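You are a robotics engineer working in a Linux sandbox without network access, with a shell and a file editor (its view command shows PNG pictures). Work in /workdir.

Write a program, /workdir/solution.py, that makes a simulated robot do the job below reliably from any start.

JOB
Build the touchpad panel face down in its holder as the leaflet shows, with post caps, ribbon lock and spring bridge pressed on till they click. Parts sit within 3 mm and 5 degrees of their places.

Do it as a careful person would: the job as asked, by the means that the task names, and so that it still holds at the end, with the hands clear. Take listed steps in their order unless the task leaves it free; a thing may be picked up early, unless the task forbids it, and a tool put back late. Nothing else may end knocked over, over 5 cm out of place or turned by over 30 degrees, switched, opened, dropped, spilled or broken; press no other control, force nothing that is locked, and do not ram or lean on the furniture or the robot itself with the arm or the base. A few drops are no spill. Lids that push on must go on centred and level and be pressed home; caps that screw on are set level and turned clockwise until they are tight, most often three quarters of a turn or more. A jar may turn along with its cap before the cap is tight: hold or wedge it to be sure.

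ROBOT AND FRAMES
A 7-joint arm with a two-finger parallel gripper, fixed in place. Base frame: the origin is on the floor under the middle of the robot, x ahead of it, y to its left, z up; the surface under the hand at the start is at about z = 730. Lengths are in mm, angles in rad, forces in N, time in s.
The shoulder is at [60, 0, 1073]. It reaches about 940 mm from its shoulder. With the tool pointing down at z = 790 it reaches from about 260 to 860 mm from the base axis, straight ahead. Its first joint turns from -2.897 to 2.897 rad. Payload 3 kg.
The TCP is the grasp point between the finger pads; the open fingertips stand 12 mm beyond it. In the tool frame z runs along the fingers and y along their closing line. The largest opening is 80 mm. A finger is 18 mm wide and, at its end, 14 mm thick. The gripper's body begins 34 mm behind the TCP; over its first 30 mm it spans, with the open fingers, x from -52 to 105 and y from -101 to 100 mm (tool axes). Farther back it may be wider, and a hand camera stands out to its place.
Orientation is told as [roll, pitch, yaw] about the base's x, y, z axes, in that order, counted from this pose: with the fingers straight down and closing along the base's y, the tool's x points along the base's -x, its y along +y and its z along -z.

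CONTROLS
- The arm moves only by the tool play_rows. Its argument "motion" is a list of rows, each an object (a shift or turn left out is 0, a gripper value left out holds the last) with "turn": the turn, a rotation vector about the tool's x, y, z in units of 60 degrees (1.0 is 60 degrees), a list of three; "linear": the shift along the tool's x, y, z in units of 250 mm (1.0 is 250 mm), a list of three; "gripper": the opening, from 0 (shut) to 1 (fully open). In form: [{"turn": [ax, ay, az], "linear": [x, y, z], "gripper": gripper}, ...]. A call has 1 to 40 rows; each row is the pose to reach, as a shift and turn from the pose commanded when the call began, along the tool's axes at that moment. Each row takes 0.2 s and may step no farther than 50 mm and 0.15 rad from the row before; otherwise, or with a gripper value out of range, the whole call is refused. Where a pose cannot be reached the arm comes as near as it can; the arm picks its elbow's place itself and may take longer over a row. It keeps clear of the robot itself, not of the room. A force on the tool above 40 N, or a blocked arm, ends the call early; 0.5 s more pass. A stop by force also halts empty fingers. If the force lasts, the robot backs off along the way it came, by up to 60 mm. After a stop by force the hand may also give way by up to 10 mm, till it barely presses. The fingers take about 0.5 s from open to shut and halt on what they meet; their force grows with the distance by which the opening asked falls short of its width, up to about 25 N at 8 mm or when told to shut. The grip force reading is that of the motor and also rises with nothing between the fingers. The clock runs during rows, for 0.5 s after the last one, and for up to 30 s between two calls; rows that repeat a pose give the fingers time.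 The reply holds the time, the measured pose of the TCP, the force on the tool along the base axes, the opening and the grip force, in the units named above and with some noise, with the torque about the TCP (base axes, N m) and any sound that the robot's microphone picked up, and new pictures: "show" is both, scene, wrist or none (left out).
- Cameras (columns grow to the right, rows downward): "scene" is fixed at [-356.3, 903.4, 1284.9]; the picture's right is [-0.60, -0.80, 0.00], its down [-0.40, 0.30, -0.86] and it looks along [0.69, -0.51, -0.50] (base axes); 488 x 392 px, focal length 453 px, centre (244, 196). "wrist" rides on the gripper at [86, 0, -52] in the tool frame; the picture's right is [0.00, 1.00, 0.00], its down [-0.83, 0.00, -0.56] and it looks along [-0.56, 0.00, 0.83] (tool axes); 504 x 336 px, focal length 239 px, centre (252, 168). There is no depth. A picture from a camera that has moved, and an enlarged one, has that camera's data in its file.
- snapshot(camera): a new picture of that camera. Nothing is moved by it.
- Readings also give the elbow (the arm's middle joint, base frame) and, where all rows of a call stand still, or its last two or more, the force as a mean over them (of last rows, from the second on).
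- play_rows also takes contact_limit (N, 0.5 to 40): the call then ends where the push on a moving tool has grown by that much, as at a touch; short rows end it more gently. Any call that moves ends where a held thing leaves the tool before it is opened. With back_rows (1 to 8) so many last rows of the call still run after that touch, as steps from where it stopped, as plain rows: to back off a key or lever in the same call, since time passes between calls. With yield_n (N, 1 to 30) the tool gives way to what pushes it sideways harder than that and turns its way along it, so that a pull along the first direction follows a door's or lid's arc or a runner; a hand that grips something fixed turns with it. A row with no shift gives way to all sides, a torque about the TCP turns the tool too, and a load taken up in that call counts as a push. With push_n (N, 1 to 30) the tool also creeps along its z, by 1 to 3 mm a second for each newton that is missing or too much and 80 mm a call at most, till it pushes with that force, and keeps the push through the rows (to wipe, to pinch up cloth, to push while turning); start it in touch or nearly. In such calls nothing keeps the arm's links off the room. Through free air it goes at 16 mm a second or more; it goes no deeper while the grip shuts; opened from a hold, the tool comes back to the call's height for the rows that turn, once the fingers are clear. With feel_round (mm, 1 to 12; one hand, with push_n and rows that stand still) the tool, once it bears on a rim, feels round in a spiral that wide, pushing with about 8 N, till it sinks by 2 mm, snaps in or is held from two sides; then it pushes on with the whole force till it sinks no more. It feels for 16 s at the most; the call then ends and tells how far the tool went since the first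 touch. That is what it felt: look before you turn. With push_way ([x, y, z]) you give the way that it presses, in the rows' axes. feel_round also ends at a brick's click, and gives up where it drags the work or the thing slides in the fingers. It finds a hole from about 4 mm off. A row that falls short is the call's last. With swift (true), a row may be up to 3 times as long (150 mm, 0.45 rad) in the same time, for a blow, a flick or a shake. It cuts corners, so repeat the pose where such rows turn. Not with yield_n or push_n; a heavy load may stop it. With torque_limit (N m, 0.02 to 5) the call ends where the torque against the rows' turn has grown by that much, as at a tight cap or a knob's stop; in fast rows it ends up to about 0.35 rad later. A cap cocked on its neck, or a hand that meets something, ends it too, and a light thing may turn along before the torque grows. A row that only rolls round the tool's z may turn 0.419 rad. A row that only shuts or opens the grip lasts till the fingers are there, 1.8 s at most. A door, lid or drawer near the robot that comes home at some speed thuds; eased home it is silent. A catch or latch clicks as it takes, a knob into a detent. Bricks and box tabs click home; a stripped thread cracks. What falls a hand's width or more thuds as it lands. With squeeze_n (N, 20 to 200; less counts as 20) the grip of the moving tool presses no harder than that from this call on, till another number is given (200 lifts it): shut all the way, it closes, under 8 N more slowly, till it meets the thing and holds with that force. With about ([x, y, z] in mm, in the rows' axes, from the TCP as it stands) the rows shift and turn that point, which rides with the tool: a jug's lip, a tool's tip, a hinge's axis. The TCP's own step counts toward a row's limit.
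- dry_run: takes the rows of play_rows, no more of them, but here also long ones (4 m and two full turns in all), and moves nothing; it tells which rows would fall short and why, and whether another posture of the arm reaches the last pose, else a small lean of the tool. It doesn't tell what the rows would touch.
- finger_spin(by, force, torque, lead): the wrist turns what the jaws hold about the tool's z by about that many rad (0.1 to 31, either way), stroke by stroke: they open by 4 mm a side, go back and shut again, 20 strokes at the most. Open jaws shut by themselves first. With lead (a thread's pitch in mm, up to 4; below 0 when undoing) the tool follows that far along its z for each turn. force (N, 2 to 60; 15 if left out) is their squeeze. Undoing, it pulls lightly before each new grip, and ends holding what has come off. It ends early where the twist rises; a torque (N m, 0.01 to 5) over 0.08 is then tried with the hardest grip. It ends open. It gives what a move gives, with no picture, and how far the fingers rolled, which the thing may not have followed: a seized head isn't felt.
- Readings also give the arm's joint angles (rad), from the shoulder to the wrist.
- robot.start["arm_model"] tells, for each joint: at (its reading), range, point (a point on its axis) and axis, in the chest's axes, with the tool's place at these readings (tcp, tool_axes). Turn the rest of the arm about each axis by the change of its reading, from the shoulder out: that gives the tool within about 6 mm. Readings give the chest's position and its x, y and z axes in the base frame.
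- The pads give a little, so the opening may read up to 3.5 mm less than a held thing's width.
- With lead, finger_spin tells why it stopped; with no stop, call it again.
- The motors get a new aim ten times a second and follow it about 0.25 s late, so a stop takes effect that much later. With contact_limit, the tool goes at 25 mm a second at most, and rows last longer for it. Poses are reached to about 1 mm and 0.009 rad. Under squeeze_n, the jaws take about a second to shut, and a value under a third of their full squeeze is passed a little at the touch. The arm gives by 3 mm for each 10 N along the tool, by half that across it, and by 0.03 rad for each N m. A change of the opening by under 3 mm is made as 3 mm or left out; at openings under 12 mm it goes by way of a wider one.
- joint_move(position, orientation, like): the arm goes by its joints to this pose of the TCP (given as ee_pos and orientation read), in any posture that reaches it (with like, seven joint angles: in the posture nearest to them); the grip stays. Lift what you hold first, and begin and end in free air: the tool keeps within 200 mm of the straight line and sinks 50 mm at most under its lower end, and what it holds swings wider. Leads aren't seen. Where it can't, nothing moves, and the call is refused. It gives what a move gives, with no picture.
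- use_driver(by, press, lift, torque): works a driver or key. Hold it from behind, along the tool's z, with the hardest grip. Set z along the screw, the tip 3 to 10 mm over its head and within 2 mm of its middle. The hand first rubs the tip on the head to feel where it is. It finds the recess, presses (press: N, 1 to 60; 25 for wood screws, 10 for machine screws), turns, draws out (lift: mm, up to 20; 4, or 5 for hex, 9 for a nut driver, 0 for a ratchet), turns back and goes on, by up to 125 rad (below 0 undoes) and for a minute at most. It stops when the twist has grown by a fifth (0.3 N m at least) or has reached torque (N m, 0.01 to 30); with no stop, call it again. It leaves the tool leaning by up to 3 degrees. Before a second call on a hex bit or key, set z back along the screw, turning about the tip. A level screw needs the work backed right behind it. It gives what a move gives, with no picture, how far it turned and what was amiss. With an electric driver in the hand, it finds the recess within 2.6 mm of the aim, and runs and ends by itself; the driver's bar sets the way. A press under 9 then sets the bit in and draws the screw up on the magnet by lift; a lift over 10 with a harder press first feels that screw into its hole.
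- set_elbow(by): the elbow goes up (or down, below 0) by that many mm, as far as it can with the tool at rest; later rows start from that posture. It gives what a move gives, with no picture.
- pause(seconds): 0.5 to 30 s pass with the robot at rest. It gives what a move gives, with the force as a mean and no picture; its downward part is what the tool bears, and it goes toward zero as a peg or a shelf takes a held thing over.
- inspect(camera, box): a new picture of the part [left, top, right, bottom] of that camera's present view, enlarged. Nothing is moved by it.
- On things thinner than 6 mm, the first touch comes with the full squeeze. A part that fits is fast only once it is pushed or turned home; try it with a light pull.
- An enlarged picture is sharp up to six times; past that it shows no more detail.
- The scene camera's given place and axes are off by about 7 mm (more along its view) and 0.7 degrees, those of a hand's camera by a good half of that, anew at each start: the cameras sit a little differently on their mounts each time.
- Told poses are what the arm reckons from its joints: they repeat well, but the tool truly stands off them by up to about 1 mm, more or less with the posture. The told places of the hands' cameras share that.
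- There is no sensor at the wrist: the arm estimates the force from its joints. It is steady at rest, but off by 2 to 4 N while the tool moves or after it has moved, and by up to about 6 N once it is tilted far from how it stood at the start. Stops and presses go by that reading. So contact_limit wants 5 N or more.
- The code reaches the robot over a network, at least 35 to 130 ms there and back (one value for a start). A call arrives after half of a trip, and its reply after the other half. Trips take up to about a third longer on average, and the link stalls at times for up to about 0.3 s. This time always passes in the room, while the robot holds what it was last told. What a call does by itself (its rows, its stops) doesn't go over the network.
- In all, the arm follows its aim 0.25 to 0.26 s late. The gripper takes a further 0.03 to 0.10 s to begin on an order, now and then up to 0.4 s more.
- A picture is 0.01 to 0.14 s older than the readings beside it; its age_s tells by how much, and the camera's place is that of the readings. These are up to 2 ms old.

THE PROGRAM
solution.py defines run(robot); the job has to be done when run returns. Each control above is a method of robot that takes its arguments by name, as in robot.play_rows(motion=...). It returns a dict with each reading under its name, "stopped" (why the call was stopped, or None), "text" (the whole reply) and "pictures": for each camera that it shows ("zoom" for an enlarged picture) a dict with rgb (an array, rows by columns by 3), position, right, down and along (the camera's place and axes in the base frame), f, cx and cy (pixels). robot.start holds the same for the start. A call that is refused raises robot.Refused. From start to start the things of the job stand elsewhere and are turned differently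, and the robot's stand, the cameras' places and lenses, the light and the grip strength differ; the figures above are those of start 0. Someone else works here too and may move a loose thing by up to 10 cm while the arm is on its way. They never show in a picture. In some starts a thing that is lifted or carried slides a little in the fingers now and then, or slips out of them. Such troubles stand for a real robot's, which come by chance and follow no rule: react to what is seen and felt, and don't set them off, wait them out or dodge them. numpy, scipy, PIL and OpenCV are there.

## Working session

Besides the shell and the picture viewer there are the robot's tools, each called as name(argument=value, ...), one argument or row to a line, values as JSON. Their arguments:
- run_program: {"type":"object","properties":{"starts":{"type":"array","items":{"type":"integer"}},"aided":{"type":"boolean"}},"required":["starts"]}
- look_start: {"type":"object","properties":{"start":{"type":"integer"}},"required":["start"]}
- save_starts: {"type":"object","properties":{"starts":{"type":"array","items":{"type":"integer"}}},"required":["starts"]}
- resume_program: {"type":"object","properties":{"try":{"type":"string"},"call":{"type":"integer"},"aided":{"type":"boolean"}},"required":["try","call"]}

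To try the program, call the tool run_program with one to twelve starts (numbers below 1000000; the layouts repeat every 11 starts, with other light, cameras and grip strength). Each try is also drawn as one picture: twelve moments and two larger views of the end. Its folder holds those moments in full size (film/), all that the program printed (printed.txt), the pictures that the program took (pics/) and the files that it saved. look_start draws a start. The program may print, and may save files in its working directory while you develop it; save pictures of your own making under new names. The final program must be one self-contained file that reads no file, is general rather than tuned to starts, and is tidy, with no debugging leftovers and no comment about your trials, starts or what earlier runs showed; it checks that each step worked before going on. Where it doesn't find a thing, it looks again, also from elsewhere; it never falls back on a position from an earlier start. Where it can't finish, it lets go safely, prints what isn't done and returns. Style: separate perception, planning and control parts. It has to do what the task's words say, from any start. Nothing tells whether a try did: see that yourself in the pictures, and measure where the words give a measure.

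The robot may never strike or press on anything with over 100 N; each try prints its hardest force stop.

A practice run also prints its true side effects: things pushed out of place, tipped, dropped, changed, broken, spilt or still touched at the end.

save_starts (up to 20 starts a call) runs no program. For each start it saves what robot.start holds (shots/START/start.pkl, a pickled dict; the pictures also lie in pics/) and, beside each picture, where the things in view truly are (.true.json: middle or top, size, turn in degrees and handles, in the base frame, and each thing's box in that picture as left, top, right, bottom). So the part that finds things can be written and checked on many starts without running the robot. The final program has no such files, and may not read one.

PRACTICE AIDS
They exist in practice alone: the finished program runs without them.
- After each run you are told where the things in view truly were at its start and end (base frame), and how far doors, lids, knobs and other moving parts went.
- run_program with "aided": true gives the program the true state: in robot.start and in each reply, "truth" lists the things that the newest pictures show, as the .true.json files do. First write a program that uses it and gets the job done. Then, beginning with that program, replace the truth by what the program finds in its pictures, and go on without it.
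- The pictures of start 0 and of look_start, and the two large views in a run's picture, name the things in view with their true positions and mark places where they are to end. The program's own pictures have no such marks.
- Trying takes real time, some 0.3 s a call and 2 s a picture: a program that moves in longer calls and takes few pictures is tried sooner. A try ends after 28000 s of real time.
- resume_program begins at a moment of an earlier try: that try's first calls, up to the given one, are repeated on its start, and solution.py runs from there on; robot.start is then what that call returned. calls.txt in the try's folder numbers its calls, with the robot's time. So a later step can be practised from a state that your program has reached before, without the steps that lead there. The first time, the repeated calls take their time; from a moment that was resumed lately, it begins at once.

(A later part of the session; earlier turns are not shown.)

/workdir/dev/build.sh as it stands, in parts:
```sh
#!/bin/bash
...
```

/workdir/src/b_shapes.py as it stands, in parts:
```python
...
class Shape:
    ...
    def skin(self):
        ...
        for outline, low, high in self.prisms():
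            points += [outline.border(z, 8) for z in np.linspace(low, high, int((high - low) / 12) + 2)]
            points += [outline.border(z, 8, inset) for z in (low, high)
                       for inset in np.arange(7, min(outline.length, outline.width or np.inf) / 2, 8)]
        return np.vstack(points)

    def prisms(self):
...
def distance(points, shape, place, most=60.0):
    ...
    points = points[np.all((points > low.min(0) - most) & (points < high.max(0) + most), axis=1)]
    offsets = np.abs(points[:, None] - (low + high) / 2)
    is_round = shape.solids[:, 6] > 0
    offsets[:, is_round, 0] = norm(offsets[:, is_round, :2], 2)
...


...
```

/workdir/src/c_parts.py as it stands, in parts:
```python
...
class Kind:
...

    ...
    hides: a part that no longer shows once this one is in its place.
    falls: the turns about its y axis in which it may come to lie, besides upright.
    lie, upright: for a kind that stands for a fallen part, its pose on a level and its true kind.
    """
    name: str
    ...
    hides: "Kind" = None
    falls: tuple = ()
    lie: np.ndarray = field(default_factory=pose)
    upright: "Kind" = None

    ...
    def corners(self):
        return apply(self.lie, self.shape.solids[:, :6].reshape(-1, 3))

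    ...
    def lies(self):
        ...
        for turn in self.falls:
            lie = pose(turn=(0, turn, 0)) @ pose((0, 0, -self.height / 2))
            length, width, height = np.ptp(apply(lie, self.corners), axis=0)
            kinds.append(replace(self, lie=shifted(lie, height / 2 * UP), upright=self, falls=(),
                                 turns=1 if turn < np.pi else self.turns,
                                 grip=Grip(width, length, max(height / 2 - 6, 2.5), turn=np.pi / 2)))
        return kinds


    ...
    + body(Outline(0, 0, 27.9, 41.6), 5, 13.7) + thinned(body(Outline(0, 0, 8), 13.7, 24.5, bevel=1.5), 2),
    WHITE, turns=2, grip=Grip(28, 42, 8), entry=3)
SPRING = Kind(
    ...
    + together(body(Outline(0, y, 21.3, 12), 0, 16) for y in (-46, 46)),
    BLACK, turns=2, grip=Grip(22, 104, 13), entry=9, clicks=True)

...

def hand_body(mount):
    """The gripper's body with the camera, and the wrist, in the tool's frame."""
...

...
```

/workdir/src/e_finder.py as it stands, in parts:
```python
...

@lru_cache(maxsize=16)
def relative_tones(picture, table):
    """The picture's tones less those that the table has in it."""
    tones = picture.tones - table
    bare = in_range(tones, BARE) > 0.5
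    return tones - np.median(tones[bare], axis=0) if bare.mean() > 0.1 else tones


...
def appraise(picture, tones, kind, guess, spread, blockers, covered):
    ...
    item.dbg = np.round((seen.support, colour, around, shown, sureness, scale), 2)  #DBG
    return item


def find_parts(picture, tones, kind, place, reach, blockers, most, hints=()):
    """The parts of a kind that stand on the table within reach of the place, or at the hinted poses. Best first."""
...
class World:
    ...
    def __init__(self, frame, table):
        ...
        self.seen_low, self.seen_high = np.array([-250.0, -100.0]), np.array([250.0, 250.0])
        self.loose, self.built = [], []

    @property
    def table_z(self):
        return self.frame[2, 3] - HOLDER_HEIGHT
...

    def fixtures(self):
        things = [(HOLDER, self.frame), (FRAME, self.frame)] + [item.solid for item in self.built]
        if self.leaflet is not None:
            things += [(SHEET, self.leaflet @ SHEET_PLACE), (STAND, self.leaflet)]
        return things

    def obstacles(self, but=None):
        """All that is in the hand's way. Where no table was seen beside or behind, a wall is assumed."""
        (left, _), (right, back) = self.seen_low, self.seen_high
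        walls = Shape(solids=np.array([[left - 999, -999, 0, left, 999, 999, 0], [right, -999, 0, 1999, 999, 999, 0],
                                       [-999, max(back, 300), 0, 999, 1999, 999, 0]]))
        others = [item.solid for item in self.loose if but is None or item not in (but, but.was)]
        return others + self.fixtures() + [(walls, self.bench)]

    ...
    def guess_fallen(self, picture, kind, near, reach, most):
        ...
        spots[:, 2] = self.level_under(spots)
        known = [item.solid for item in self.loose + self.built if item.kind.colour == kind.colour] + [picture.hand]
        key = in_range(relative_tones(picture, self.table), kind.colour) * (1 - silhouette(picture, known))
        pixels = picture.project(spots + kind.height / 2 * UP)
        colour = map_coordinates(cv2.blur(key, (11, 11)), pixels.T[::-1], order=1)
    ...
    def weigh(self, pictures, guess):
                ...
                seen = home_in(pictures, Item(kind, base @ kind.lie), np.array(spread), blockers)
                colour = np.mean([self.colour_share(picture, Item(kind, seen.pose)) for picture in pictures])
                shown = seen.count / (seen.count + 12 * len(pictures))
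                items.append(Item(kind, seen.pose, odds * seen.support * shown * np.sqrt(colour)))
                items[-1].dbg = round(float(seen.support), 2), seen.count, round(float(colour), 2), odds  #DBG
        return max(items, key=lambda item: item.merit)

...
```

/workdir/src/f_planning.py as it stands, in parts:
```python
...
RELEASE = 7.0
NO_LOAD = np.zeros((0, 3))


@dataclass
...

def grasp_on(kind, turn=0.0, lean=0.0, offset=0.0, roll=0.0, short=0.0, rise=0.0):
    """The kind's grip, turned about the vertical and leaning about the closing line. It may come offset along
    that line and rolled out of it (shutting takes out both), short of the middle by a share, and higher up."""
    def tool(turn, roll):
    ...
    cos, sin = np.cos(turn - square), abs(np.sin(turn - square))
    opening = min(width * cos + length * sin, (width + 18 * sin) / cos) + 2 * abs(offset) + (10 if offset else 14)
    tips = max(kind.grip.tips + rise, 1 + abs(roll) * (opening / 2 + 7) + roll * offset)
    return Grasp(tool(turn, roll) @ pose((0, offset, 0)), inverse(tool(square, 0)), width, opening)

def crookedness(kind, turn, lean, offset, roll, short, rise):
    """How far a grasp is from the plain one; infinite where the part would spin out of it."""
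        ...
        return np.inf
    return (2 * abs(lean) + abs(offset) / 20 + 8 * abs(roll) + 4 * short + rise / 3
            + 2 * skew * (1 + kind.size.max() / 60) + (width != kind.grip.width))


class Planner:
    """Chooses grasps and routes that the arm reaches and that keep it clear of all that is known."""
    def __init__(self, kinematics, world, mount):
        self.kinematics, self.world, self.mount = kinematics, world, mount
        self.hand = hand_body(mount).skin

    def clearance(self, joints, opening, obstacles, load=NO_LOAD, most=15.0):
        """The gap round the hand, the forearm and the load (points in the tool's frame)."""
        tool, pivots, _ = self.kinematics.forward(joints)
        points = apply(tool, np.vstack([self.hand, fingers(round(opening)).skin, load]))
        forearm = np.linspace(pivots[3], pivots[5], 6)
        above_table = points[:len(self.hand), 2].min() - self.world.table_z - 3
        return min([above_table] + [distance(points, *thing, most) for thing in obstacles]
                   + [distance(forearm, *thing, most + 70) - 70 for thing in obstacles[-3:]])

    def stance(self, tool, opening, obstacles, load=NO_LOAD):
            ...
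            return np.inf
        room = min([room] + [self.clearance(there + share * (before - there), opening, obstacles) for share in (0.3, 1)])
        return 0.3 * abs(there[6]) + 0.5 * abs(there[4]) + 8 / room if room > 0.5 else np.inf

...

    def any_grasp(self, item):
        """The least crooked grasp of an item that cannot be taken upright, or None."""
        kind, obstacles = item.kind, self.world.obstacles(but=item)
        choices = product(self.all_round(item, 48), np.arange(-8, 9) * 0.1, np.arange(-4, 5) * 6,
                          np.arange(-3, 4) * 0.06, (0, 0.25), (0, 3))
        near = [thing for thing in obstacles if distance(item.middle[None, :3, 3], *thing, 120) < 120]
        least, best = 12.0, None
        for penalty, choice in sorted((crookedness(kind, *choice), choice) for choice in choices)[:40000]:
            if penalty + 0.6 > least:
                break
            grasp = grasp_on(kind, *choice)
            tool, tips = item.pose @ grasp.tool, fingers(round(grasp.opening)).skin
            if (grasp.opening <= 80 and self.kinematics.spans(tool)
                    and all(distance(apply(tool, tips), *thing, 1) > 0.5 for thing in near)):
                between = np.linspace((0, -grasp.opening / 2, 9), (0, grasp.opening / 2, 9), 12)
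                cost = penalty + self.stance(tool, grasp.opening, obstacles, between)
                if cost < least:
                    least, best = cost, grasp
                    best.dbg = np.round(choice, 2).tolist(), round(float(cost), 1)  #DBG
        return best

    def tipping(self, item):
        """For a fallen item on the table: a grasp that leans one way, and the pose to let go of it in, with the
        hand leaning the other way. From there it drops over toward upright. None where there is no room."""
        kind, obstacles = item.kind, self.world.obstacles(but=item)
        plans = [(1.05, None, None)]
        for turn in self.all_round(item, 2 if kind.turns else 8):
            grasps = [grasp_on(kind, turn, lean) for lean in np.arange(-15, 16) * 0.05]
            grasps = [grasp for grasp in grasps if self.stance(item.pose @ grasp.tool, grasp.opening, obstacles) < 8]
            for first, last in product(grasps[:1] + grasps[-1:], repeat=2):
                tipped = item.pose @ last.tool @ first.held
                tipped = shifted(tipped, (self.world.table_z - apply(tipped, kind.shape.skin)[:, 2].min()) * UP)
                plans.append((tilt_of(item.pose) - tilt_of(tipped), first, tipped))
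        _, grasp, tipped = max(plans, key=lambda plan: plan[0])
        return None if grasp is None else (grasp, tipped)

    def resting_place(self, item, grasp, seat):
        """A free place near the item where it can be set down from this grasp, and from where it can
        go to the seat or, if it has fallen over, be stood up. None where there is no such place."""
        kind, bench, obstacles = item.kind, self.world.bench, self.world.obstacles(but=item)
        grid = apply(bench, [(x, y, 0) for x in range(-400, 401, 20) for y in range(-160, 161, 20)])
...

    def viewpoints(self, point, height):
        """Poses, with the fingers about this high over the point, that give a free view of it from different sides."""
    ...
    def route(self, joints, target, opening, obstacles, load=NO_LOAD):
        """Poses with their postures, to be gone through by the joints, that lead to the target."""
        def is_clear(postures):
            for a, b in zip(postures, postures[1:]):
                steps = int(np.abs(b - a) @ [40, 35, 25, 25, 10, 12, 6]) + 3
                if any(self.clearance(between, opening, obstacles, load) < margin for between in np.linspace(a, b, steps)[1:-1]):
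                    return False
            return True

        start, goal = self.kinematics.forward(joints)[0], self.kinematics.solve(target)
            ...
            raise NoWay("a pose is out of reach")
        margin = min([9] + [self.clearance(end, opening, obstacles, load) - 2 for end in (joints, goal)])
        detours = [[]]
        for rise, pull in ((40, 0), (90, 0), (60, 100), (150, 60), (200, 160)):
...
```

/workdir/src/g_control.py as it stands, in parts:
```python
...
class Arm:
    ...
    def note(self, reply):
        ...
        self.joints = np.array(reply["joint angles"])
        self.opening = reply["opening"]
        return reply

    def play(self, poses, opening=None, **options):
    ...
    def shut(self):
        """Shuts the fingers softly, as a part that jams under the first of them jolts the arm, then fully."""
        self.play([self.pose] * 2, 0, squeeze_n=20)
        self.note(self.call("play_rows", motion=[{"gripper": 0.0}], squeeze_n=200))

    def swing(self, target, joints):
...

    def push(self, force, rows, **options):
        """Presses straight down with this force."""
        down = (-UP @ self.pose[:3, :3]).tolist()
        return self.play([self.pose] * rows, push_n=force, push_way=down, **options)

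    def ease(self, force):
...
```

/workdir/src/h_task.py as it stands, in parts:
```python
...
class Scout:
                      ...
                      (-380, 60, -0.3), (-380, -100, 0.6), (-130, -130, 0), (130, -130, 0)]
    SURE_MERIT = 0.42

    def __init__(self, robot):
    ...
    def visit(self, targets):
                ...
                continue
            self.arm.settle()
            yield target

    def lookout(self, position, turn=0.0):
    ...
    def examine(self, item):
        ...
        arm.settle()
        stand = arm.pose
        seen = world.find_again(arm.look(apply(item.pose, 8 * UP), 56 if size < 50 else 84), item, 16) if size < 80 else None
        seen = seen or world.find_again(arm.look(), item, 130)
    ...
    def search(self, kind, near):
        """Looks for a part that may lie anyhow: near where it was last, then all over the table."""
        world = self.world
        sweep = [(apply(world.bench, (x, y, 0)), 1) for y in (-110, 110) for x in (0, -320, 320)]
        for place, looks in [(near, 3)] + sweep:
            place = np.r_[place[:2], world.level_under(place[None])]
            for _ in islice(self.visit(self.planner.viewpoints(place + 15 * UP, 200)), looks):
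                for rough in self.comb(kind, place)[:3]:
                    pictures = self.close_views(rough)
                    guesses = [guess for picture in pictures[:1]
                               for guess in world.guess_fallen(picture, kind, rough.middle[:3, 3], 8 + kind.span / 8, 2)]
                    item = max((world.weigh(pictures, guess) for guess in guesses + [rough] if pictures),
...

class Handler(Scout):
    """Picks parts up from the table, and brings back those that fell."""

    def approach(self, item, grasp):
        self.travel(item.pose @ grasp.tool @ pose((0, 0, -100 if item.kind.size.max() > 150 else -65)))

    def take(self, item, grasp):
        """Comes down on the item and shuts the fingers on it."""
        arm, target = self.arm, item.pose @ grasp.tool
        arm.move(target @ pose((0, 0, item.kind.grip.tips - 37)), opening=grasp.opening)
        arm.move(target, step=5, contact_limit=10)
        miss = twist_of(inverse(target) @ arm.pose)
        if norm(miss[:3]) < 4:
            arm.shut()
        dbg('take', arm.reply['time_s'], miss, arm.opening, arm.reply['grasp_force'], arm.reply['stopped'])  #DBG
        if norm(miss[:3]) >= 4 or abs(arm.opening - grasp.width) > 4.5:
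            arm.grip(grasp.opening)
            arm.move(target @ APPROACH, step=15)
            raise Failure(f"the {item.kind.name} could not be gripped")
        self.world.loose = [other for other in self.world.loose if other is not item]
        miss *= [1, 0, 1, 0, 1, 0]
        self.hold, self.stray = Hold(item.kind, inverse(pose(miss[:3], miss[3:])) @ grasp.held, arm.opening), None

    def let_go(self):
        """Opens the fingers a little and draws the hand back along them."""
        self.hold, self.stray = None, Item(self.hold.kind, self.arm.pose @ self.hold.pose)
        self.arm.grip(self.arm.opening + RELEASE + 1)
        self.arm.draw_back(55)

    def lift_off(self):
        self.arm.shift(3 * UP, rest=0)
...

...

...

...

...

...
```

```bash
cd /workdir && cp -r src src_021 && python3 - <<'E'
def sub(f,a,b,n=1):
    s=open('src/'+f).read(); assert s.count(a)>=1,(f,a[:60]); assert n!=1 or s.count(a)==1,(f,a[:60],s.count(a)); open('src/'+f,'w').write(s.replace(a,b))
# shapes
sub('b_shapes.py','''            points += [outline.border(z, 8) for z in np.linspace(low, high, int((high - low) / 12) + 2)]
            points += [outline.border(z, 8, inset) for z in (low, high)
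                       for inset in np.arange(7, min(outline.length, outline.width or np.inf) / 2, 8)]
        return np.vstack(points)
''','''            half = min(outline.length, outline.width or np.inf) / 2
            step = np.clip(half / 2.1, 3.3, 8)
            points += [outline.border(z, step) for z in np.linspace(low, high, int((high - low) / 12) + 2)]
            points += [outline.border(z, step, inset) for z in (low, high) for inset in np.arange(step, half, step)]
        return np.vstack(points)

    @cached_property
    def deepened(self):
        """The solids drawn out downward, so that a thin one cannot pass between the points of a skin."""
        return Shape(solids=self.solids - [0, 0, 12, 0, 0, 0, 0])
''')
# parts
sub('c_parts.py','''    falls: the turns about its y axis in which it may come to lie, besides upright.
''','''    falls: the turns about its y axis in which it may come to lie, besides upright.
    fallen_grip: how it is gripped then, if not over its whole length.
''')
sub('c_parts.py','''    falls: tuple = ()
''','''    falls: tuple = ()
    fallen_grip: Grip = None
''')
sub('c_parts.py','''        return apply(self.lie, self.shape.solids[:, :6].reshape(-1, 3))''','''        return apply(self.lie, np.vstack(self.shape.rims))''')
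sub('c_parts.py','''            lie = pose(turn=(0, turn, 0)) @ pose((0, 0, -self.height / 2))
            length, width, height = np.ptp(apply(lie, self.corners), axis=0)
            kinds.append(replace(self, lie=shifted(lie, height / 2 * UP), upright=self, falls=(),
                                 turns=1 if turn < np.pi else self.turns,
                                 grip=Grip(width, length, max(height / 2 - 6, 2.5), turn=np.pi / 2)))
''','''            corners = apply(pose(turn=(0, turn, 0)), self.corners)
            length, width, height = np.ptp(corners, axis=0)
            kinds.append(replace(self, lie=pose(-corners.min(0) - (length / 2, width / 2, 0), (0, turn, 0)),
                                 upright=self, falls=(), turns=1 if turn < np.pi else self.turns,
                                 grip=self.fallen_grip or Grip(width, length, max(height / 2 - 6, 2.5), np.pi / 2)))
''')
sub('c_parts.py','''    WHITE, turns=2, grip=Grip(28, 42, 8), entry=3)''','''    WHITE, turns=2, grip=Grip(28, 42, 8), entry=3, falls=(np.radians(138),))''')
sub('c_parts.py','''    BLACK, turns=2, grip=Grip(22, 104, 13), entry=9, clicks=True)''','''    BLACK, turns=2, grip=Grip(22, 104, 13), entry=9, clicks=True,
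    falls=(ON_SIDE,), fallen_grip=Grip(39, 81, 6, turn=np.pi / 2, x=18.3))''')
# finder
sub('e_finder.py','''        self.loose, self.built = [], []

''','''        self.loose, self.built = [], []
        self.taken = []  # items thought of at places that proved not to be free

''')
sub('e_finder.py','''    def fixtures(self):
        things = [(HOLDER, self.frame), (FRAME, self.frame)] + [item.solid for item in self.built]
        if self.leaflet is not None:
            things += [(SHEET, self.leaflet @ SHEET_PLACE), (STAND, self.leaflet)]
        return things
''','''    def backdrop(self):
        return [] if self.leaflet is None else [(SHEET, self.leaflet @ SHEET_PLACE), (STAND, self.leaflet)]

    def fixtures(self):
        return [(HOLDER, self.frame), (FRAME, self.frame)] + [item.solid for item in self.built] + self.backdrop()
''')
sub('e_finder.py','''        return others + self.fixtures() + [(walls, self.bench)]''','''        return [(shape.deepened, place) for shape, place in others + self.fixtures() + [(walls, self.bench)]]''')
sub('e_finder.py','''        known = [item.solid for item in self.loose + self.built if item.kind.colour == kind.colour] + [picture.hand]
        key = in_range(relative_tones(picture, self.table), kind.colour) * (1 - silhouette(picture, known))
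''','''        alike = [item.solid for item in self.loose + self.built if item.kind.colour == kind.colour]
        known = silhouette(picture, alike + self.backdrop() + [picture.hand])
        key = in_range(relative_tones(picture, self.table), kind.colour) * (1 - known)
''')
sub('e_finder.py','''                colour = np.mean([self.colour_share(picture, Item(kind, seen.pose)) for picture in pictures])
                shown = seen.count / (seen.count + 12 * len(pictures))
                items.append(Item(kind, seen.pose, odds * seen.support * shown * np.sqrt(colour)))
                items[-1].dbg = round(float(seen.support), 2), seen.count, round(float(colour), 2), odds  #DBG
''','''                item = Item(kind, seen.pose)
                colour = np.mean([self.colour_share(picture, item) for picture in pictures])
                shown = seen.count / (seen.count + 12 * len(pictures))
                room = min(distance(item.middle[None, :3, 3], *thing) for thing in blockers)
                item.merit = odds * seen.support * shown * np.sqrt(colour) * np.clip((room + 1) / 5, 0, 1)
                item.dbg = round(float(seen.support), 2), seen.count, round(float(colour), 2), odds, round(float(room), 1)  #DBG
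                items.append(item)
''')
# planning
sub('f_planning.py','''NO_LOAD = np.zeros((0, 3))
''','''NO_LOAD = np.zeros((0, 3))
CLUTTER_HEIGHT = 26.0
''')
sub('f_planning.py','''short=0.0, rise=0.0):
    """The kind's grip, turned about the vertical and leaning about the closing line. It may come offset along
    that line and rolled out of it (shutting takes out both), short of the middle by a share, and higher up."""''','''short=0.0, rise=0.0, spare=14.0):
    """The kind's grip, turned about the vertical and leaning about the closing line. It may come offset along
    that line and rolled out of it (shutting takes out both), short of the middle by a share, higher up,
    and with less of the opening to spare."""''')
sub('f_planning.py','''    opening = min(width * cos + length * sin, (width + 18 * sin) / cos) + 2 * abs(offset) + (10 if offset else 14)
''','''    needed = min(width * cos + length * sin, (width + 18 * sin) / cos) + 2 * abs(offset)
    opening = needed + np.clip(80 - needed, 5, spare)
''')
sub('f_planning.py','def crookedness(kind, turn, lean, offset, roll, short, rise):','def crookedness(kind, turn, lean, offset, roll, short, rise, spare):')
sub('f_planning.py','''4 * short + rise / 3
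''','''4 * short + rise / 3 + 8 / spare
''')
sub('f_planning.py','''    def clearance(self, joints, opening, obstacles, load=NO_LOAD, most=15.0):
        """The gap round the hand, the forearm and the load (points in the tool's frame)."""
''','''    def clearance(self, joints, opening, obstacles, load=NO_LOAD, flying=False, most=15.0):
        """The gap round the hand, the forearm and the load (points in the tool's frame). In flight
        all of them are to stay over whatever may stand on the table; else the fingers may touch it."""
''')
sub('f_planning.py','''        above_table = points[:len(self.hand), 2].min() - self.world.table_z - 3
        return min([above_table] + [distance''','''        lowest = points[:, 2].min() - CLUTTER_HEIGHT if flying else points[:len(self.hand), 2].min() - 3
        return min([lowest - self.world.table_z] + [distance''')
sub('f_planning.py','''        room = min([room] + [self.clearance(there + share * (before - there), opening, obstacles) for share in (0.3, 1)])
''','''        room = min(room, self.clearance(there + 0.3 * (before - there), opening, obstacles),
                   self.clearance(before, 80, obstacles, flying=True))
''')
a=open('src/f_planning.py').read(); i=a.index('    def any_grasp'); j=a.index('    def viewpoints')
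a=a[:i]+'''    def any_grasp(self, item):
        """The least crooked grasp of an item that cannot be taken upright, or None."""
        kind, obstacles = item.kind, self.world.obstacles(but=item)
        choices = product(self.all_round(item, 48), np.arange(-8, 9) * 0.1, (0, 3, -3, 6, -6, 12, -12, 18, -18, 24, -24),
                          np.arange(-3, 4) * 0.06, (0, 0.25), (0, 3), (12, 5))
        near = [thing for thing in obstacles if distance(item.middle[None, :3, 3], *thing, 120) < 120]
        least, best = 12.0, None
        for penalty, choice in sorted((crookedness(kind, *choice), choice) for choice in choices)[:60000]:
            if penalty + 0.6 > least:
                break
            grasp = grasp_on(kind, *choice)
            tool, swept = item.pose @ grasp.tool, sweep(round(grasp.opening))
            if (grasp.opening <= 80 and self.kinematics.spans(tool)
                    and all(distance(apply(tool, swept), *thing, 1) > 0.5 for thing in near)):
                cost = penalty + self.stance(tool, grasp.opening, obstacles)
                if cost < least:
                    least, best = cost, grasp
                    best.dbg = np.round(choice, 2).tolist(), round(float(cost), 1)  #DBG
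        return best

    def dragging(self, item):
        """For an item that is hemmed in: where to set the shut fingertips on its top, and the shift
        that takes it to where it can be gripped. None where there is no such way."""
        obstacles, skin = self.world.obstacles(but=item), apply(item.pose, item.kind.shape.skin)
        top, upper = skin[skin[:, 2] > skin[:, 2].max() - 1].mean(0), skin[skin[:, 2] > skin[:, 2].min() + 3]
        grasps = [grasp_on(item.kind, turn) for turn in self.all_round(item, 4)]
        touches = [tool_pose(top + 12 * UP, yaw_of(self.world.frame) + turn) for turn in np.arange(8) * np.pi / 4]
        for length, heading in product((20, 35, 50), yaw_of(self.world.frame) + np.arange(16) * np.pi / 8):
            way = length * np.array([np.cos(heading), np.sin(heading), 0])
            path = np.vstack([upper + share * way for share in (0.25, 0.5, 0.75, 1)])
            if (min(distance(path, *thing, 1) for thing in obstacles) > 0
                    and any(self.stance(shifted(item.pose, way) @ grasp.tool, grasp.opening, obstacles) < 4 for grasp in grasps)):
                for touch in touches:
                    if all(self.stance(shifted(touch, share * way), 0, obstacles) < 9 for share in (0, 0.5, 1)):
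                        return touch, way
        return None

    def tipping(self, item, least=1.05):
        """For a fallen item on the table: a grasp that leans one way, and the pose to let go of it in, with the
        hand leaning the other way. From there it drops over toward upright. None where there is no room."""
        kind, obstacles = item.kind, self.world.obstacles(but=item)
        plans = [(least, None, None)]
        for turn in self.all_round(item, 2 if kind.turns else 8):
            grasps = [grasp_on(kind, turn, lean) for lean in np.arange(-15, 16) * 0.05]
            grasps = [grasp for grasp in grasps if self.stance(item.pose @ grasp.tool, grasp.opening, obstacles) < 8]
            for first, last in product(grasps[:1] + grasps[-1:], repeat=2):
                tipped = item.pose @ last.tool @ first.held
                tipped = shifted(tipped, (self.world.table_z - apply(tipped, kind.shape.skin)[:, 2].min()) * UP)
                plans.append((tilt_of(item.pose) - tilt_of(tipped), first, tipped))
        _, grasp, tipped = max(plans, key=lambda plan: plan[0])
        return None if grasp is None else (grasp, tipped)

    def resting_place(self, item, grasp, seat):
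        """A free place near the item where it can be set down from this grasp, and from where it can
        go to the seat or, if it has fallen over, be stood up. None where there is no such place."""
        kind, bench, obstacles = item.kind, self.world.bench, self.world.obstacles(but=item)
        in_the_way = obstacles + [other.solid for other in self.world.taken]
        grid = apply(bench, [(x, y, 0) for x in range(-400, 401, 20) for y in range(-160, 161, 20)])
        for position in sorted(grid, key=lambda position: norm(position - item.pose[:3, 3])):
            if self.kinematics.distance(position) > 770:
                continue
            swing = self.kinematics.bearing(position) - self.kinematics.bearing(item.pose[:3, 3])
            for turn in (0, -0.6, 0.6, -1.2, 1.2) if kind.turns else (0,):
                moved = Item(kind, level_pose(*position, yaw_of(item.base) + swing + turn) @ kind.lie, was=item)
                skin = apply(moved.pose, kind.shape.skin)
                if (apply(inverse(bench), skin)[:, 1].min() > self.world.seen_low[1] + 20
                        and all(distance(skin, *thing) > (45 if kind.upright else 12) for thing in in_the_way)
                        and self.stance(moved.pose @ inverse(grasp.held), grasp.opening, obstacles) < 3
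                        and (self.tipping(moved, 1.17) if kind.upright else self.to_seat(moved, seat))):
                    return moved.pose
        return None

'''+a[j:]
open('src/f_planning.py','w').write(a)
sub('f_planning.py','''        def is_clear(postures):
            for a, b in zip(postures, postures[1:]):
                steps = int(np.abs(b - a) @ [40, 35, 25, 25, 10, 12, 6]) + 3
                if any(self.clearance(between, opening, obstacles, load) < margin for between in np.linspace(a, b, steps)[1:-1]):
                    return False
            return True
''','''        def room(posture):
            return self.clearance(posture, opening, obstacles, load, flying=True)

        def is_clear(postures):
            for a, b in zip(postures, postures[1:]):
                steps = int(np.abs(b - a) @ [40, 35, 25, 25, 10, 12, 6]) + 3
                if any(room(between) < margin for between in np.linspace(a, b, steps)[1:]):
                    return False
            return True
''')
sub('f_planning.py','''        margin = min([9] + [self.clearance(end, opening, obstacles, load) - 2 for end in (joints, goal)])
''','''        margin = np.clip(min(room(joints), room(goal)) - 2, 0.5, 9)
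''')
sub('c_parts.py','''def hand_body(mount):''','''@lru_cache
def sweep(opening):
    """Points on the face that the fingertips cover as they shut."""
    return np.array(list(product(np.linspace(-9, 9, 5), np.linspace(-1, 1, opening // 4 + 8) * (opening / 2 + 14), [11])))


def hand_body(mount):''')
# control
sub('g_control.py','''        self.opening = reply["opening"]
''','''        self.opening = reply["opening"]
        self.force = np.array(reply["wrist_force"])
''')
sub('g_control.py','''        """Shuts the fingers softly, as a part that jams under the first of them jolts the arm, then fully."""
        self.play([self.pose] * 2, 0, squeeze_n=20)
        self.note(self.call("play_rows", motion=[{"gripper": 0.0}], squeeze_n=200))
''','''        """Shuts the fingers softly, and then fully unless they have met something that is fixed. Tells whether they did."""
        before = self.force
        self.play([self.pose] * 2, 0, squeeze_n=20)
        dbg('soft', self.opening, (self.force - before).round(1), self.reply['stopped'] or '')  #DBG
        if norm(self.force - before) > 14:
            return False
        return not self.note(self.call("play_rows", motion=[{"gripper": 0.0}], squeeze_n=200))["stopped"]
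''')
sub('g_control.py','''    def push(self, force, rows, **options):
        """Presses straight down with this force."""
        down = (-UP @ self.pose[:3, :3]).tolist()
        return self.play([self.pose] * rows, push_n=force, push_way=down, **options)
''','''    def push(self, force, rows, by=(0, 0, 0), **options):
        """Presses straight down with this force, and meanwhile shifts by this."""
        down = (-UP @ self.pose[:3, :3]).tolist()
        poses = [shifted(self.pose, part) for part in np.linspace((0, 0, 0), by, rows)]
        return self.play(poses, push_n=force, push_way=down, **options)
''')
# task
sub('h_task.py','''    SURE_MERIT = 0.42
''','''    SURE_MERIT, FAIR_MERIT = 0.53, 0.42
''')
sub('h_task.py','''        """Looks for a part that may lie anyhow: near where it was last, then all over the table."""
        world = self.world
''','''        """Looks for a part that may lie anyhow: near where it was last, then all over the table.
        A doubtful match counts only where there is no better one."""
        world, doubtful = self.world, []
''')
sub('h_task.py','''                for rough in self.comb(kind, place)[:3]:
                    pictures''','''                for rough in self.comb(kind, place)[:3]:
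                    if any(rough.overlaps(item) and item.merit > rough.merit - 0.1 for item in doubtful):
                        continue
                    pictures''')
sub('h_task.py','''                        return item
        return None
''','''                        return item
                    doubtful.append(item)
        return max((item for item in doubtful if item.merit > self.FAIR_MERIT), key=lambda item: item.merit, default=None)
''')
a=open('src/h_task.py').read(); i=a.index('class Handler'); j=a.index('    def free_place')
a=a[:i]+'''class Handler(Scout):
    """Picks parts up from the table, and brings back those that fell."""

    def __init__(self, robot):
        super().__init__(robot)
        self.missed = None  # the item that the fingers last failed to get

    def approach(self, item, grasp):
        heights = (100, 65) if item.kind.size.max() > 150 else (65, 100)
        if next(self.visit(item.pose @ grasp.tool @ pose((0, 0, -height)) for height in heights), None) is None:
            raise NoWay(f"there is no clear way to the {item.kind.name}")

    def take(self, item, grasp):
        """Comes down on the item and shuts the fingers on it."""
        arm, target = self.arm, item.pose @ grasp.tool
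        arm.move(target @ pose((0, 0, item.kind.grip.tips - 37)), opening=grasp.opening)
        arm.move(target, step=5, contact_limit=10)
        miss = twist_of(inverse(target) @ arm.pose)
        gripped = norm(miss[:3]) < 4 and arm.shut() and -4.5 < arm.opening - grasp.width < 3
        dbg('take', arm.reply['time_s'], miss, arm.opening, arm.reply['grasp_force'], arm.reply['stopped'])  #DBG
        if not gripped:
            self.missed = item
            arm.grip(grasp.opening)
            arm.move(target @ APPROACH, step=15, contact_limit=20)
            raise Failure(f"the {item.kind.name} could not be gripped")
        self.world.loose = [other for other in self.world.loose if other is not item]
        miss *= [1, 0, 1, 0, 1, 0]
        self.hold, self.stray = Hold(item.kind, inverse(pose(miss[:3], miss[3:])) @ grasp.held, arm.opening), None

    def drag(self, touch, way):
        """Sets the shut fingertips on a part and slides it along."""
        arm, self.missed = self.arm, None
        arm.grip(0)
        self.travel(touch @ APPROACH)
        arm.move(shifted(touch, 15 * UP), step=15, rest=0)
        arm.move(shifted(touch, -3 * UP), step=2.5, contact_limit=7)
        dbg('drag', twist_of(inverse(touch) @ arm.pose), way.round())  #DBG
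        arm.push(7, 14, way)
        dbg('dragged', twist_of(inverse(shifted(touch, way)) @ arm.pose), arm.force, arm.reply['stopped'])  #DBG
        arm.draw_back(65)
        arm.grip(80)

    def let_go(self):
        """Opens the fingers a little and draws the hand back along them."""
        self.hold, self.stray = None, Item(self.hold.kind, self.arm.pose @ self.hold.pose)
        self.arm.grip(self.arm.opening + RELEASE + 1)
        self.arm.draw_back(55)

    def lift_off(self):
        arm = self.arm
        for way in (3 * UP, -45 * arm.pose[:3, 2], 12 * UP):
            arm.shift(way, step=12, rest=0, contact_limit=25)
            self.check_hold()
            if arm.reply["stopped"]:
                self.let_go()
                self.missed = self.stray
                raise Failure(f"the {self.stray.kind.name} is stuck")

    def set_down(self, place):
        """Puts the lifted part on the table."""
        arm, target = self.arm, place @ inverse(self.hold.pose)
        self.travel(shifted(target, 40 * UP))
        arm.move(shifted(target, -3 * UP), step=4, contact_limit=7)
        dbg('set down', twist_of(inverse(target) @ arm.pose), apply(inverse(self.world.frame), place[:3, 3]).round(), round(float(tilt_of(place)), 2))  #DBG
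        self.check_hold()
        if arm.pose[2, 3] - target[2, 3] > 8:
            self.world.taken.append(Item(self.hold.kind, place))
            raise Failure(f"something is in the way of the {self.hold.kind.name}")
        self.let_go()

'''+a[j:]
i=a.index('    def recover'); j=a.index('    def candidates')
a=a[:i]+'''    def recover(self, seat):
        """Finds the stray part and brings it to stand upright on the table."""
        world, planner, kind = self.world, self.planner, self.stray.kind.upright or self.stray.kind
        for _ in range(6):
            item = self.stray = self.search(kind, self.stray.pose[:3, 3])
            if item is None:
                return
            on_table = world.is_on_table(item)
            grasp, place = on_table and item.kind.upright and planner.tipping(item) or (planner.any_grasp(item), None)
            hemmed_in = grasp is None or (self.missed is not None and gap(self.missed.middle, item.middle) < 3)
            dbg('recover', getattr(grasp, 'dbg', grasp and 'tip'), hemmed_in)  #DBG
            if hemmed_in and (plan := planner.dragging(item)):
                self.drag(*plan)
            elif grasp is None:
                raise Failure(f"the {kind.name} cannot be reached")
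            elif on_table and item.kind is kind:
                self.stray = None
                world.loose.append(Item(kind, level_pose(*item.pose[:2, 3], world.table_z, yaw_of(item.pose))))
                return
            else:
                place = self.free_place(item, grasp, seat) if place is None else place
                self.approach(item, grasp)
                self.take(item, grasp)
                self.lift_off()
                self.set_down(place)
                self.arm.grip(80)
        raise Failure(f"the fallen {kind.name} could not be stood up")

'''+a[j:]
open('src/h_task.py','w').write(a)
sub('h_task.py','''        arm.settle()
        stand = arm.pose
''','''        stand = arm.pose
''')
sub('h_task.py','''        arm.push(30, 10)
        height = arm.pose[2, 3] - on_top[2, 3]
''','''        arm.push(30, 10)
        if not self.clicked:
            arm.shift(-2 * UP, step=1, rest=4)
        height = arm.pose[2, 3] - on_top[2, 3]
''')
E
dev/build.sh dev/x_log.py && cd dev && python3 - <<'E'
from u import *
for k in (TOUCHPAD,LENS,PLATE,SPACER,BOARD,CAP,LOCK,BUTTON,SPRING,BRIDGE):
    for l in k.lies: print(k.name,l.size.round(1),round(l.height,1),l.corners.min(0).round(1),l.grip.width.__round__(1),len(k.shape.skin))
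print(len(fingers(20).skin),len(hand_body(pose((86,0,-52))).skin),len(sweep(30)))
E
time python3 h10.py 0 1 2 3 4 5 6 7 8 9 10
```

```text
touchpad [106.  70.] 31.0 [-53. -35.   0.] 7 688
display lens [25.5 65.3] 13.7 [-12.8 -32.6   0. ] 26 312
display lens [13.7 65.3] 25.5 [ -6.9 -32.6   0. ] 65.3 312
display lens [25.5 65.3] 13.7 [-12.8 -32.6   0. ] 65.3 312
backing plate [186. 104.] 13.0 [-93. -52.   0.] 27 836
grey spacer [12. 12.] 16.0 [-6. -6.  0.] 12 80
grey spacer [16. 12.] 12.0 [-8. -6.  0.] 12.0 80
circuit board [186. 104.] 24.4 [-93. -52.   0.] 32 1662
post cap [14. 14.] 12.0 [-7. -7.  0.] 14 112
post cap [12. 14.] 14.0 [-6. -7.  0.] 14.0 112
post cap [14. 14.] 12.0 [-7. -7.  0.] 14.0 112
ribbon lock [19.6 37.4] 13.6 [ -9.8 -18.7   0. ] 20 148
ribbon lock [13.6 37.4] 19.6 [ -6.8 -18.7   0. ] 37.4 148
ribbon lock [19.6 37.4] 13.6 [ -9.8 -18.7   0. ] 37.4 148
door button [41.8 71.8] 24.5 [-20.9 -35.9   0. ] 28 412
door button [33.1 71.8] 32.6 [-16.5 -35.9   0. ] 71.8 412
button spring [12.6 12.6] 16.0 [-6.3 -6.3  0. ] 13 80
button spring [16.  12.6] 12.6 [-8.  -6.3  0. ] 12.6 80
spring bridge [ 21.6 104. ] 26.0 [-10.8 -52.    0. ] 22 560
spring bridge [ 26. 104.] 21.6 [-13. -52.   0.] 39 560
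980 2402 75Traceback (most recent call last):
  File "/workdir/dev/h10.py", line 15, in <module>
    W,pl=setup(s); F=W.frame; out=[]; t0=time.time(); q=K.solve(tool_pose(F[:3,3]+[0,0,100],0.8))
         ~~~~~^^^
  File "/workdir/dev/h10.py", line 7, in setup
    W,P,T=world_of(s); W.loose=[]
          ~~~~~~~~^^^
  File "/workdir/dev/k10.py", line 4, in world_of
    m,F=CAL[s]; r=f'{run}_start{s}'; P=pics(r,'survey',m); P=[p for k,p in enumerate(P) if p.i-P[0].i==k]
        ~~~^^^
KeyError: 0

real	0m0.573s
user	0m0.726s
sys	0m0.043s
```

```bash
cd /workdir/dev && head -8 k10.py | cut -c1-200; python3 -c "
from k10 import CAL; print(sorted(CAL))"; time python3 h10.py $(python3 -c "
from k10 import CAL; print(*sorted(CAL))")
```

```text
from u import *
CAL=ld('cal016.pkl')
def world_of(s,run='016'):
    m,F=CAL[s]; r=f'{run}_start{s}'; P=pics(r,'survey',m); P=[p for k,p in enumerate(P) if p.i-P[0].i==k]
    o=pic(r,P[0].i-6,m); w=World(F,table_tone(o,F)); w.chart(o)
    for p in P: w.chart(p)
    w.leaflet=fit_leaflet(P,w.leaflet)
    T={}
[23, 24, 25, 26, 27, 28, 29, 30, 31, 32, 33]
1 63.2s touc 11/14 -3; lens 15/2 0; 
   fetch post cap [ 8. 84.] r649 ([-3.2, -0.1, 0.0, 0.0, 0.25, 0.0, 12.0], 4.3) t52 q7 -0.1 clr 3 -> [ -0. 100.]
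2 19.5s lens 15/2 0; 
   fetch backing plate [-377.   89.] r829 ([0.0, 0.3, 0.0, 0.0, 0.0, 0.0, 12.0], 2.2) t8 q7 0.8 clr 15 -> [-340.   40.] butt 6/2 0;
3 18.3s lens 15/2 0; 
   fetch backing plate [-366.  138.] r816 ([3.14, 0.2, 0.0, 0.0, 0.0, 0.0, 12.0], 1.7) t8 q7 0.3 clr 15 -> [-340.  100.]
4 33.4s 
   fetch touchpad [259. 114.] r818 ([4.71, 0.4, 3.0, 0.0, 0.0, 0.0, 12.0], 3.4) t8 q7 -0.5 clr 15 -> [260.  60.] lens 15/2 0; 
   fetch backing plate [-391.  102.] r860 ([3.14, 0.4, 0.0, 0.0, 0.0, 0.0, 12.0], 2.5) t8 q7 0.1 clr 8 -> [-380.    0.] 
   fetch post cap [186. 157.] r840 ([-2.61, 0.3, 0.0, 0.0, 0.0, 0.0, 12.0], 2.3) t7 q7 -0.5 clr 10 -> [200.  80.]
5 29.3s lens 8/2 0; 
   fetch backing plate [-360.   97.] r864 ([3.14, 0.4, 0.0, 0.0, 0.25, 0.0, 12.0], 3.7) t10 q7 -0.4 clr 8 -> [-300.   20.] cap 1/5 0; 
   fetch ribbon lock [ 55. 107.] r768 ([1.57, 0.0, 0.0, 0.0, 0.0, 0.0, 12.0], 2.6) t9 q7 0.4 clr 9 -> [200.  60.] butt 2/2 -0;
6 195.1s lens 15/2 0; 
   fetch ribbon lock [333. 236.] r817 ([4.58, 0.4, 0.0, 0.18, 0.0, 0.0, 12.0], 6.4) t112 q7 -1.9 clr 6 -> [340. 160.] lock 3/4 -0; 
   fetch spring bridge [476. -36.] r671 ([2.75, 0.2, 0.0, 0.0, 0.0, 0.0, 12.0], 4.3) t73 q7 0.5 clr 10 -> [400. -40.]
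7 30.0s lens 15/2 0; 
   fetch backing plate [-333.   90.] r844 ([4.71, 0.3, 0.0, 0.0, 0.0, 0.0, 12.0], 2.8) t8 q7 -0.0 clr 15 -> [-300.   20.] 
   fetch grey spacer [-33. 162.] r828 ([-1.66, 0.2, 0.0, 0.0, 0.0, 0.0, 12.0], 1.7) t6 q7 0.1 clr 15 -> [-40. 100.] 
   fetch post cap [187. 174.] r847 ([7.53, 0.3, 0.0, 0.0, 0.0, 0.0, 12.0], 1.8) t6 q7 -0.0 clr 15 -> [160. 100.] brid 5/8 -0;
8 11.2s lens 15/2 0; butt 15/2 0;
9 11.9s touc 15/14 -3; lens 15/2 0;
10 32.0s lens 15/2 0; 
   NO button spring [374. 224.] r870
0 20.8s lens 15/2 0; 
   fetch backing plate [-363.  169.] r840 ([0.0, 0.3, 0.0, 0.12, 0.0, 0.0, 12.0], 3.2) t10 q7 -1.2 clr 15 -> [-340.  100.]
real	7m56.087s
user	7m51.989s
sys	0m0.804s
```

```bash
cd /workdir && python3 - <<'E'
def sub(f,a,b,n=1):
    s=open('src/'+f).read(); assert s.count(a)>=1,(f,a[:60]); assert n!=1 or s.count(a)==1,(f,a[:60],s.count(a)); open('src/'+f,'w').write(s.replace(a,b))
a=open('src/f_planning.py').read(); i=a.index('def crookedness'); j=a.index('class Planner')
a=a[:i]+'''def skew_penalty(kind, turn):
    """How far a turn of the grip is from the plain one; infinite where the part would spin out of it."""
    square, width, length = squared(kind, turn)
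    skew = abs(turn - square)
    if skew > 0.5 * np.arctan2(length, width):
        return np.inf
    return 2 * skew * (1 + kind.size.max() / 60) + (width != kind.grip.width)


def grasp_choices(kind, turns):
    """The arguments for grasp_on with their penalties, from the plain grasp to ever more crooked ones."""
    leans, rolls = np.arange(-8, 9) * 0.1, np.arange(-3, 4) * 0.06
    offsets = np.array([0, 3, -3, 6, -6, 12, -12, 18, -18, 24, -24])
    options = [turns, leans, offsets, rolls, (0, 0.25), (0, 3), (12, 5)]
    penalties = sum(np.ix_([skew_penalty(kind, turn) for turn in turns], 2 * np.abs(leans), np.abs(offsets) / 20,
                           8 * np.abs(rolls), (0, 1), (0, 1), (0, 1)))
    for index in zip(*np.unravel_index(np.argsort(penalties, axis=None, kind="stable"), penalties.shape)):
        yield penalties[index], [option[k] for option, k in zip(options, index)]


'''+a[j:]
i=a.index('    def any_grasp'); j=a.index('    def dragging')
a=a[:i]+'''    def any_grasp(self, item):
        """The least crooked grasp of an item that cannot be taken upright, or None."""
        kind, obstacles = item.kind, self.world.obstacles(but=item)
        least, best = 12.0, None
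        for penalty, choice in islice(grasp_choices(kind, self.all_round(item, 48)), 100000):
            if penalty + 1 > least:
                break
            grasp = grasp_on(kind, *choice)
            tool = item.pose @ grasp.tool
            if grasp.opening > 80 or not self.kinematics.spans(tool):
                continue
            points = apply(tool, np.vstack([sweep(round(grasp.opening)), self.hand[::11]]))
            met = next((k for k, thing in enumerate(obstacles) if distance(points, *thing, 1) < 0.5), None)
            if met is not None:
                obstacles.insert(0, obstacles.pop(met))  # it is likely to be in the next one's way, too
                continue
            cost = penalty + self.stance(tool, grasp.opening, obstacles)
            if cost < least:
                least, best = cost, grasp
                best.dbg = np.round(choice, 2).tolist(), round(float(cost), 1)  #DBG
        return best

'''+a[j:]
open('src/f_planning.py','w').write(a)
sub('f_planning.py','''                   + [distance(forearm, *thing, most + 70) - 70 for thing in obstacles[-3:]])''','''                   + [distance(forearm, *thing, most + 70) - 70 for thing in self.tall])''')
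sub('f_planning.py','''        self.hand = hand_body(mount).skin
''','''        self.hand = hand_body(mount).skin

    @property
    def tall(self):
        return self.world.backdrop() + [self.world.walls()]
''')
sub('e_finder.py','''    def obstacles(self, but=None):
        """All that is in the hand's way. Where no table was seen beside or behind, a wall is assumed."""
        (left, _), (right, back) = self.seen_low, self.seen_high
        walls = Shape(solids=np.array([[left - 999, -999, 0, left, 999, 999, 0], [right, -999, 0, 1999, 999, 999, 0],
                                       [-999, max(back, 300), 0, 999, 1999, 999, 0]]))
        others = [item.solid for item in self.loose if but is None or item not in (but, but.was)]
        return [(shape.deepened, place) for shape, place in others + self.fixtures() + [(walls, self.bench)]]''','''    def walls(self):
        """Where no table was seen beside or behind, a wall is assumed."""
        (left, _), (right, back) = self.seen_low, self.seen_high
        solids = [[left - 999, -999, 0, left, 999, 999, 0], [right, -999, 0, 1999, 999, 999, 0],
                  [-999, max(back, 300), 0, 999, 1999, 999, 0]]
        return Shape(solids=np.array(solids)), self.bench

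    def obstacles(self, but=None):
        """All that is in the hand's way, the item aside."""
        others = [item.solid for item in self.loose if but is None or item not in (but, but.was)]
        return [(shape.deepened, place) for shape, place in others + self.fixtures() + [self.walls()]]''')
sub('b_shapes.py','''    offsets = np.abs(points[:, None] - (low + high) / 2)
''','''    if not len(points):
        return most
    offsets = np.abs(points[:, None] - (low + high) / 2)
''')
E
cd dev; time python3 h10.py 32 28 23
```

```text
10 29.4s lens 15/2 0; 
   fetch button spring [374. 224.] r870 ([1.67, -0.8, -18.0, 0.0, 0.0, 0.0, 12.0], 5.6) t21 q7 1.5 clr 4 -> None
6 45.6s lens 15/2 0; 
   fetch ribbon lock [333. 236.] r817 ([4.71, 0.4, 12.0, 0.18, 0.0, 0.0, 12.0], 5.6) t28 q7 -2.1 clr 9 -> [340. 160.] lock 3/4 -0; 
   fetch spring bridge [476. -36.] r671 ([2.75, 0.2, 0.0, 0.0, 0.0, 0.0, 12.0], 3.6) t7 q7 0.5 clr 10 -> [400. -40.]
1 84.6s touc 11/14 -3; lens 15/2 0; 
   fetch post cap [ 8. 84.] r649 ([-3.2, -0.1, 0.0, 0.0, 0.25, 0.0, 12.0], 3.6) t74 q7 -0.1 clr 3 -> [ -0. 100.]
real	2m42.828s
user	2m37.585s
sys	0m0.281s
```

```bash
cd /workdir && python3 - <<'E'
def sub(f,a,b,n=1):
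    s=open('src/'+f).read(); assert s.count(a)>=1,(f,a[:60]); assert n!=1 or s.count(a)==1,(f,a[:60],s.count(a)); open('src/'+f,'w').write(s.replace(a,b))
sub('f_planning.py','''            points = apply(tool, np.vstack([sweep(round(grasp.opening)), self.hand[::11]]))
            met = next((k for k, thing in enumerate(obstacles) if distance(points, *thing, 1) < 0.5), None)
''','''            swept, room = apply(tool, sweep(round(grasp.opening))), CROWDING / (least - penalty)
            points = apply(tool, np.vstack([fingers(round(grasp.opening)).skin[::3], self.hand[::11]]))
            met = next((k for k, thing in enumerate(obstacles)
                        if distance(points, *thing, 9) < room or distance(swept, *thing, 1) < 0.5), None)
''')
sub('f_planning.py','''+ 8 / room if room''','''+ CROWDING / room if room''')
sub('f_planning.py','''CLUTTER_HEIGHT = 26.0
''','''CLUTTER_HEIGHT = 26.0
CROWDING = 8.0  # the cost of leaving the hand just a millimetre of room
''')
E
cd dev; time python3 h10.py 23; cat > k3.py <<'E'
from h10 import *
W,pl=setup(32); it=[i for i in W.loose if i.kind is SPRING][0]; W.loose=[it]+[i for i in W.loose if i.kind is BRIDGE]
g=grasp_on(SPRING,1.67,-0.8,-18,0,0,0,12); ob=W.obstacles(it)
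q=K.solve(it.pose@g.tool); print(q,pl.clearance(q,g.opening,ob),pl.clearance(q,g.opening,[]),pl.stance(it.pose@g.tool,g.opening,ob))
for xy in ((360,140),(340,60),(300,0)):
    P=W.bench@level_pose(*xy,0); sw=K.bearing(P[:3,3])-K.bearing(it.pose[:3,3]); P=level_pose(*P[:3,3],yaw_of(it.pose)+sw); T=P@inverse(g.held); q=K.solve(T)
    print(xy,K.distance(P[:3,3]).round(),q,None if q is None else (pl.clearance(q,g.opening,ob),pl.stance(T,g.opening,ob)))
E
python3 k3.py
```

```text
1 32.3s touc 11/14 -3; lens 15/2 0; 
   fetch post cap [ 8. 84.] r649 ([-3.2, -0.1, 0.0, 0.0, 0.25, 0.0, 12.0], 3.6) t23 q7 -0.1 clr 3 -> [ -0. 100.]
[0.283 1.451 0.    0.691 1.02  0.719 1.536] 3.8399512857779428 3.8399512857779428 3.0542273261079345
(360, 140) 788.0 [0.248 1.119 0.    1.27  1.306 0.623 1.168] (np.float64(3.818274970648986), np.float64(3.0988904237210524))
(340, 60) 708.0 [0.219 0.911 0.    1.641 1.536 0.601 0.886] (np.float64(3.8155871336748532), np.float64(3.1304223093821566))
(300, 0) 636.0 [0.219 0.77  0.    1.902 1.699 0.612 0.677] (np.float64(3.815417852159271), np.float64(3.149117617042302))
real	0m33.643s
user	0m33.530s
sys	0m0.119s
```

```bash
cd /workdir && sed -i 's/grasp.opening, obstacles) < 3$/grasp.opening, obstacles) < 4.5/' src/f_planning.py && grep -n "< 4.5" src/f_planning.py && cat > dev/mk_resume.py <<'E'
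"""usage: mk_resume.py RUN LOGLINE-TIME [stop_after_steps]: writes dev/x_resume.py, to go on from the call that ended at that robot time"""
from u import *
run,t=sys.argv[1],float(sys.argv[2]); stop=int(sys.argv[3]) if len(sys.argv)>3 else 99
L=open(f'/workdir/runs/{run}/log.txt').read().split('\n')
steps=[l for l in L if l.startswith('STEP') and float(l.split()[-1])<=t]; n=len(steps)-1
P=pics(run,'survey'); m=P[0].d['mount']; F=frame_of(run); F=level_pose(*F[:3,3],yaw_of(F))
o=[p for p in pics(run,'cal')][0]; table=table_tone(pic(run,o.i-1,m),F)
l=[l for l in L if l.startswith('leaflet')][0]; v=logvec(l); a=re.findall(r'\[ *([-\d.]+) +([-\d.]+) *\]',l)
drop=None; now=0
for l in L:
    mm=re.match(r'(swing|take) ([\d.]+)',l)
    if mm: now=float(mm.group(2))
    if l.startswith('DROPPED') and now<=t: drop=[float(x) for x in re.findall(r'\[([^\]]*)\]',l)[-1].split()]
st=ld('/workdir/shots/0/start.pkl')
open('/workdir/dev/x_resume.py','w').write(f'''

class _P:
    def __init__(s,r):
        s._r=r; s.start=dict(r.start); s.start.setdefault('arm_model',{st['arm_model']!r}); s.start['pictures']=r.snapshot(camera='wrist')['pictures']
    def __getattr__(s,k): return getattr(s._r,k)
def _bear(A):
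    A.arm.mount=np.array({m.tolist()!r}); W=A.world=World(np.array({F.tolist()!r}),{tuple(float(x) for x in table)!r})
    W.leaflet=W.bench@pose({v[:3].tolist()!r},{v[3:].tolist()!r}); W.seen_low,W.seen_high=np.array({[float(x) for x in a[-2]]!r}),np.array({[float(x) for x in a[-1]]!r})
    W.built=[Item(k,W.frame@pose(s)) for k,s in STEPS[:{n}]]; A.steps=A.steps[{n}:{n}+{stop}]; A.planner=Planner(A.kinematics,W,A.arm.mount)
    dbg('mount', twist_of(A.arm.mount), 'frame', twist_of(W.frame))
    A.free_hand(W.frame); _sv(A,[k for k,_ in STEPS[{n}+1:]]); A.stray=Item(A.steps[0][0],W.frame@pose({drop!r})); A.skip=True
_sv=Scout.survey
def _sv2(A,kinds):
    if A.__dict__.pop('skip',False): return
    _sv(A,kinds)
Scout.get_bearings=_bear; Scout.survey=_sv2
_run2=run
def run(robot): _run2(_P(robot))
''')
calls=[l.split() for l in open(f'/workdir/runs/{run}/calls.txt')]
print('step',n,STEPS[n][0].name,'call',[c for c in calls if float(c[1])<=t][-3:])
E
grep -B3 -A3 "INJECT ribbon" runs/021_start64/log.txt | cut -c1-100; cd dev && python3 mk_resume.py 021_start64 915 1; grep -E " (90[0-9]|91[0-9])\.[0-9] s" ../runs/021_start64/calls.txt | tr '\n' ';'
```

```text
265:                        and self.stance(moved.pose @ inverse(grasp.held), grasp.opening, obstacles) < 4.5
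examined ribbon lock [-0.4 0.1 0.0|0.000 0.000 0.010] True T(0.8 -0.2 0.5 yaw -1 tilt 0)
take 886.0 [0.4 0.2 -0.0|-0.002 0.005 -0.000] 19.1 41.0 None
swing 890.3 None 
INJECT ribbon lock 0.87 129
DROPPED ribbon lock None [19.439  4.465 78.55 ]
FAIL the ribbon lock slipped out of the fingers
  pic 137 ribbon lock placed
step 12 ribbon lock call [['577', '912.9', 's', 'joint_move'], ['578', '913.7', 's', 'play_rows'], ['579', '913.8', 's', 'inspect']]
571 901.5 s joint_move;572 902.3 s play_rows;573 902.4 s inspect;574 905.5 s joint_move;575 906.2 s play_rows;576 906.4 s inspect;577 912.9 s joint_move;578 913.7 s play_rows;579 913.8 s inspect;580 916.6 s joint_move;581 917.4 s play_rows;582 917.5 s inspect;
```

```bash
cd /workdir && dev/build.sh dev/x_log.py dev/x_resume.py
```

```text
(no output)
```

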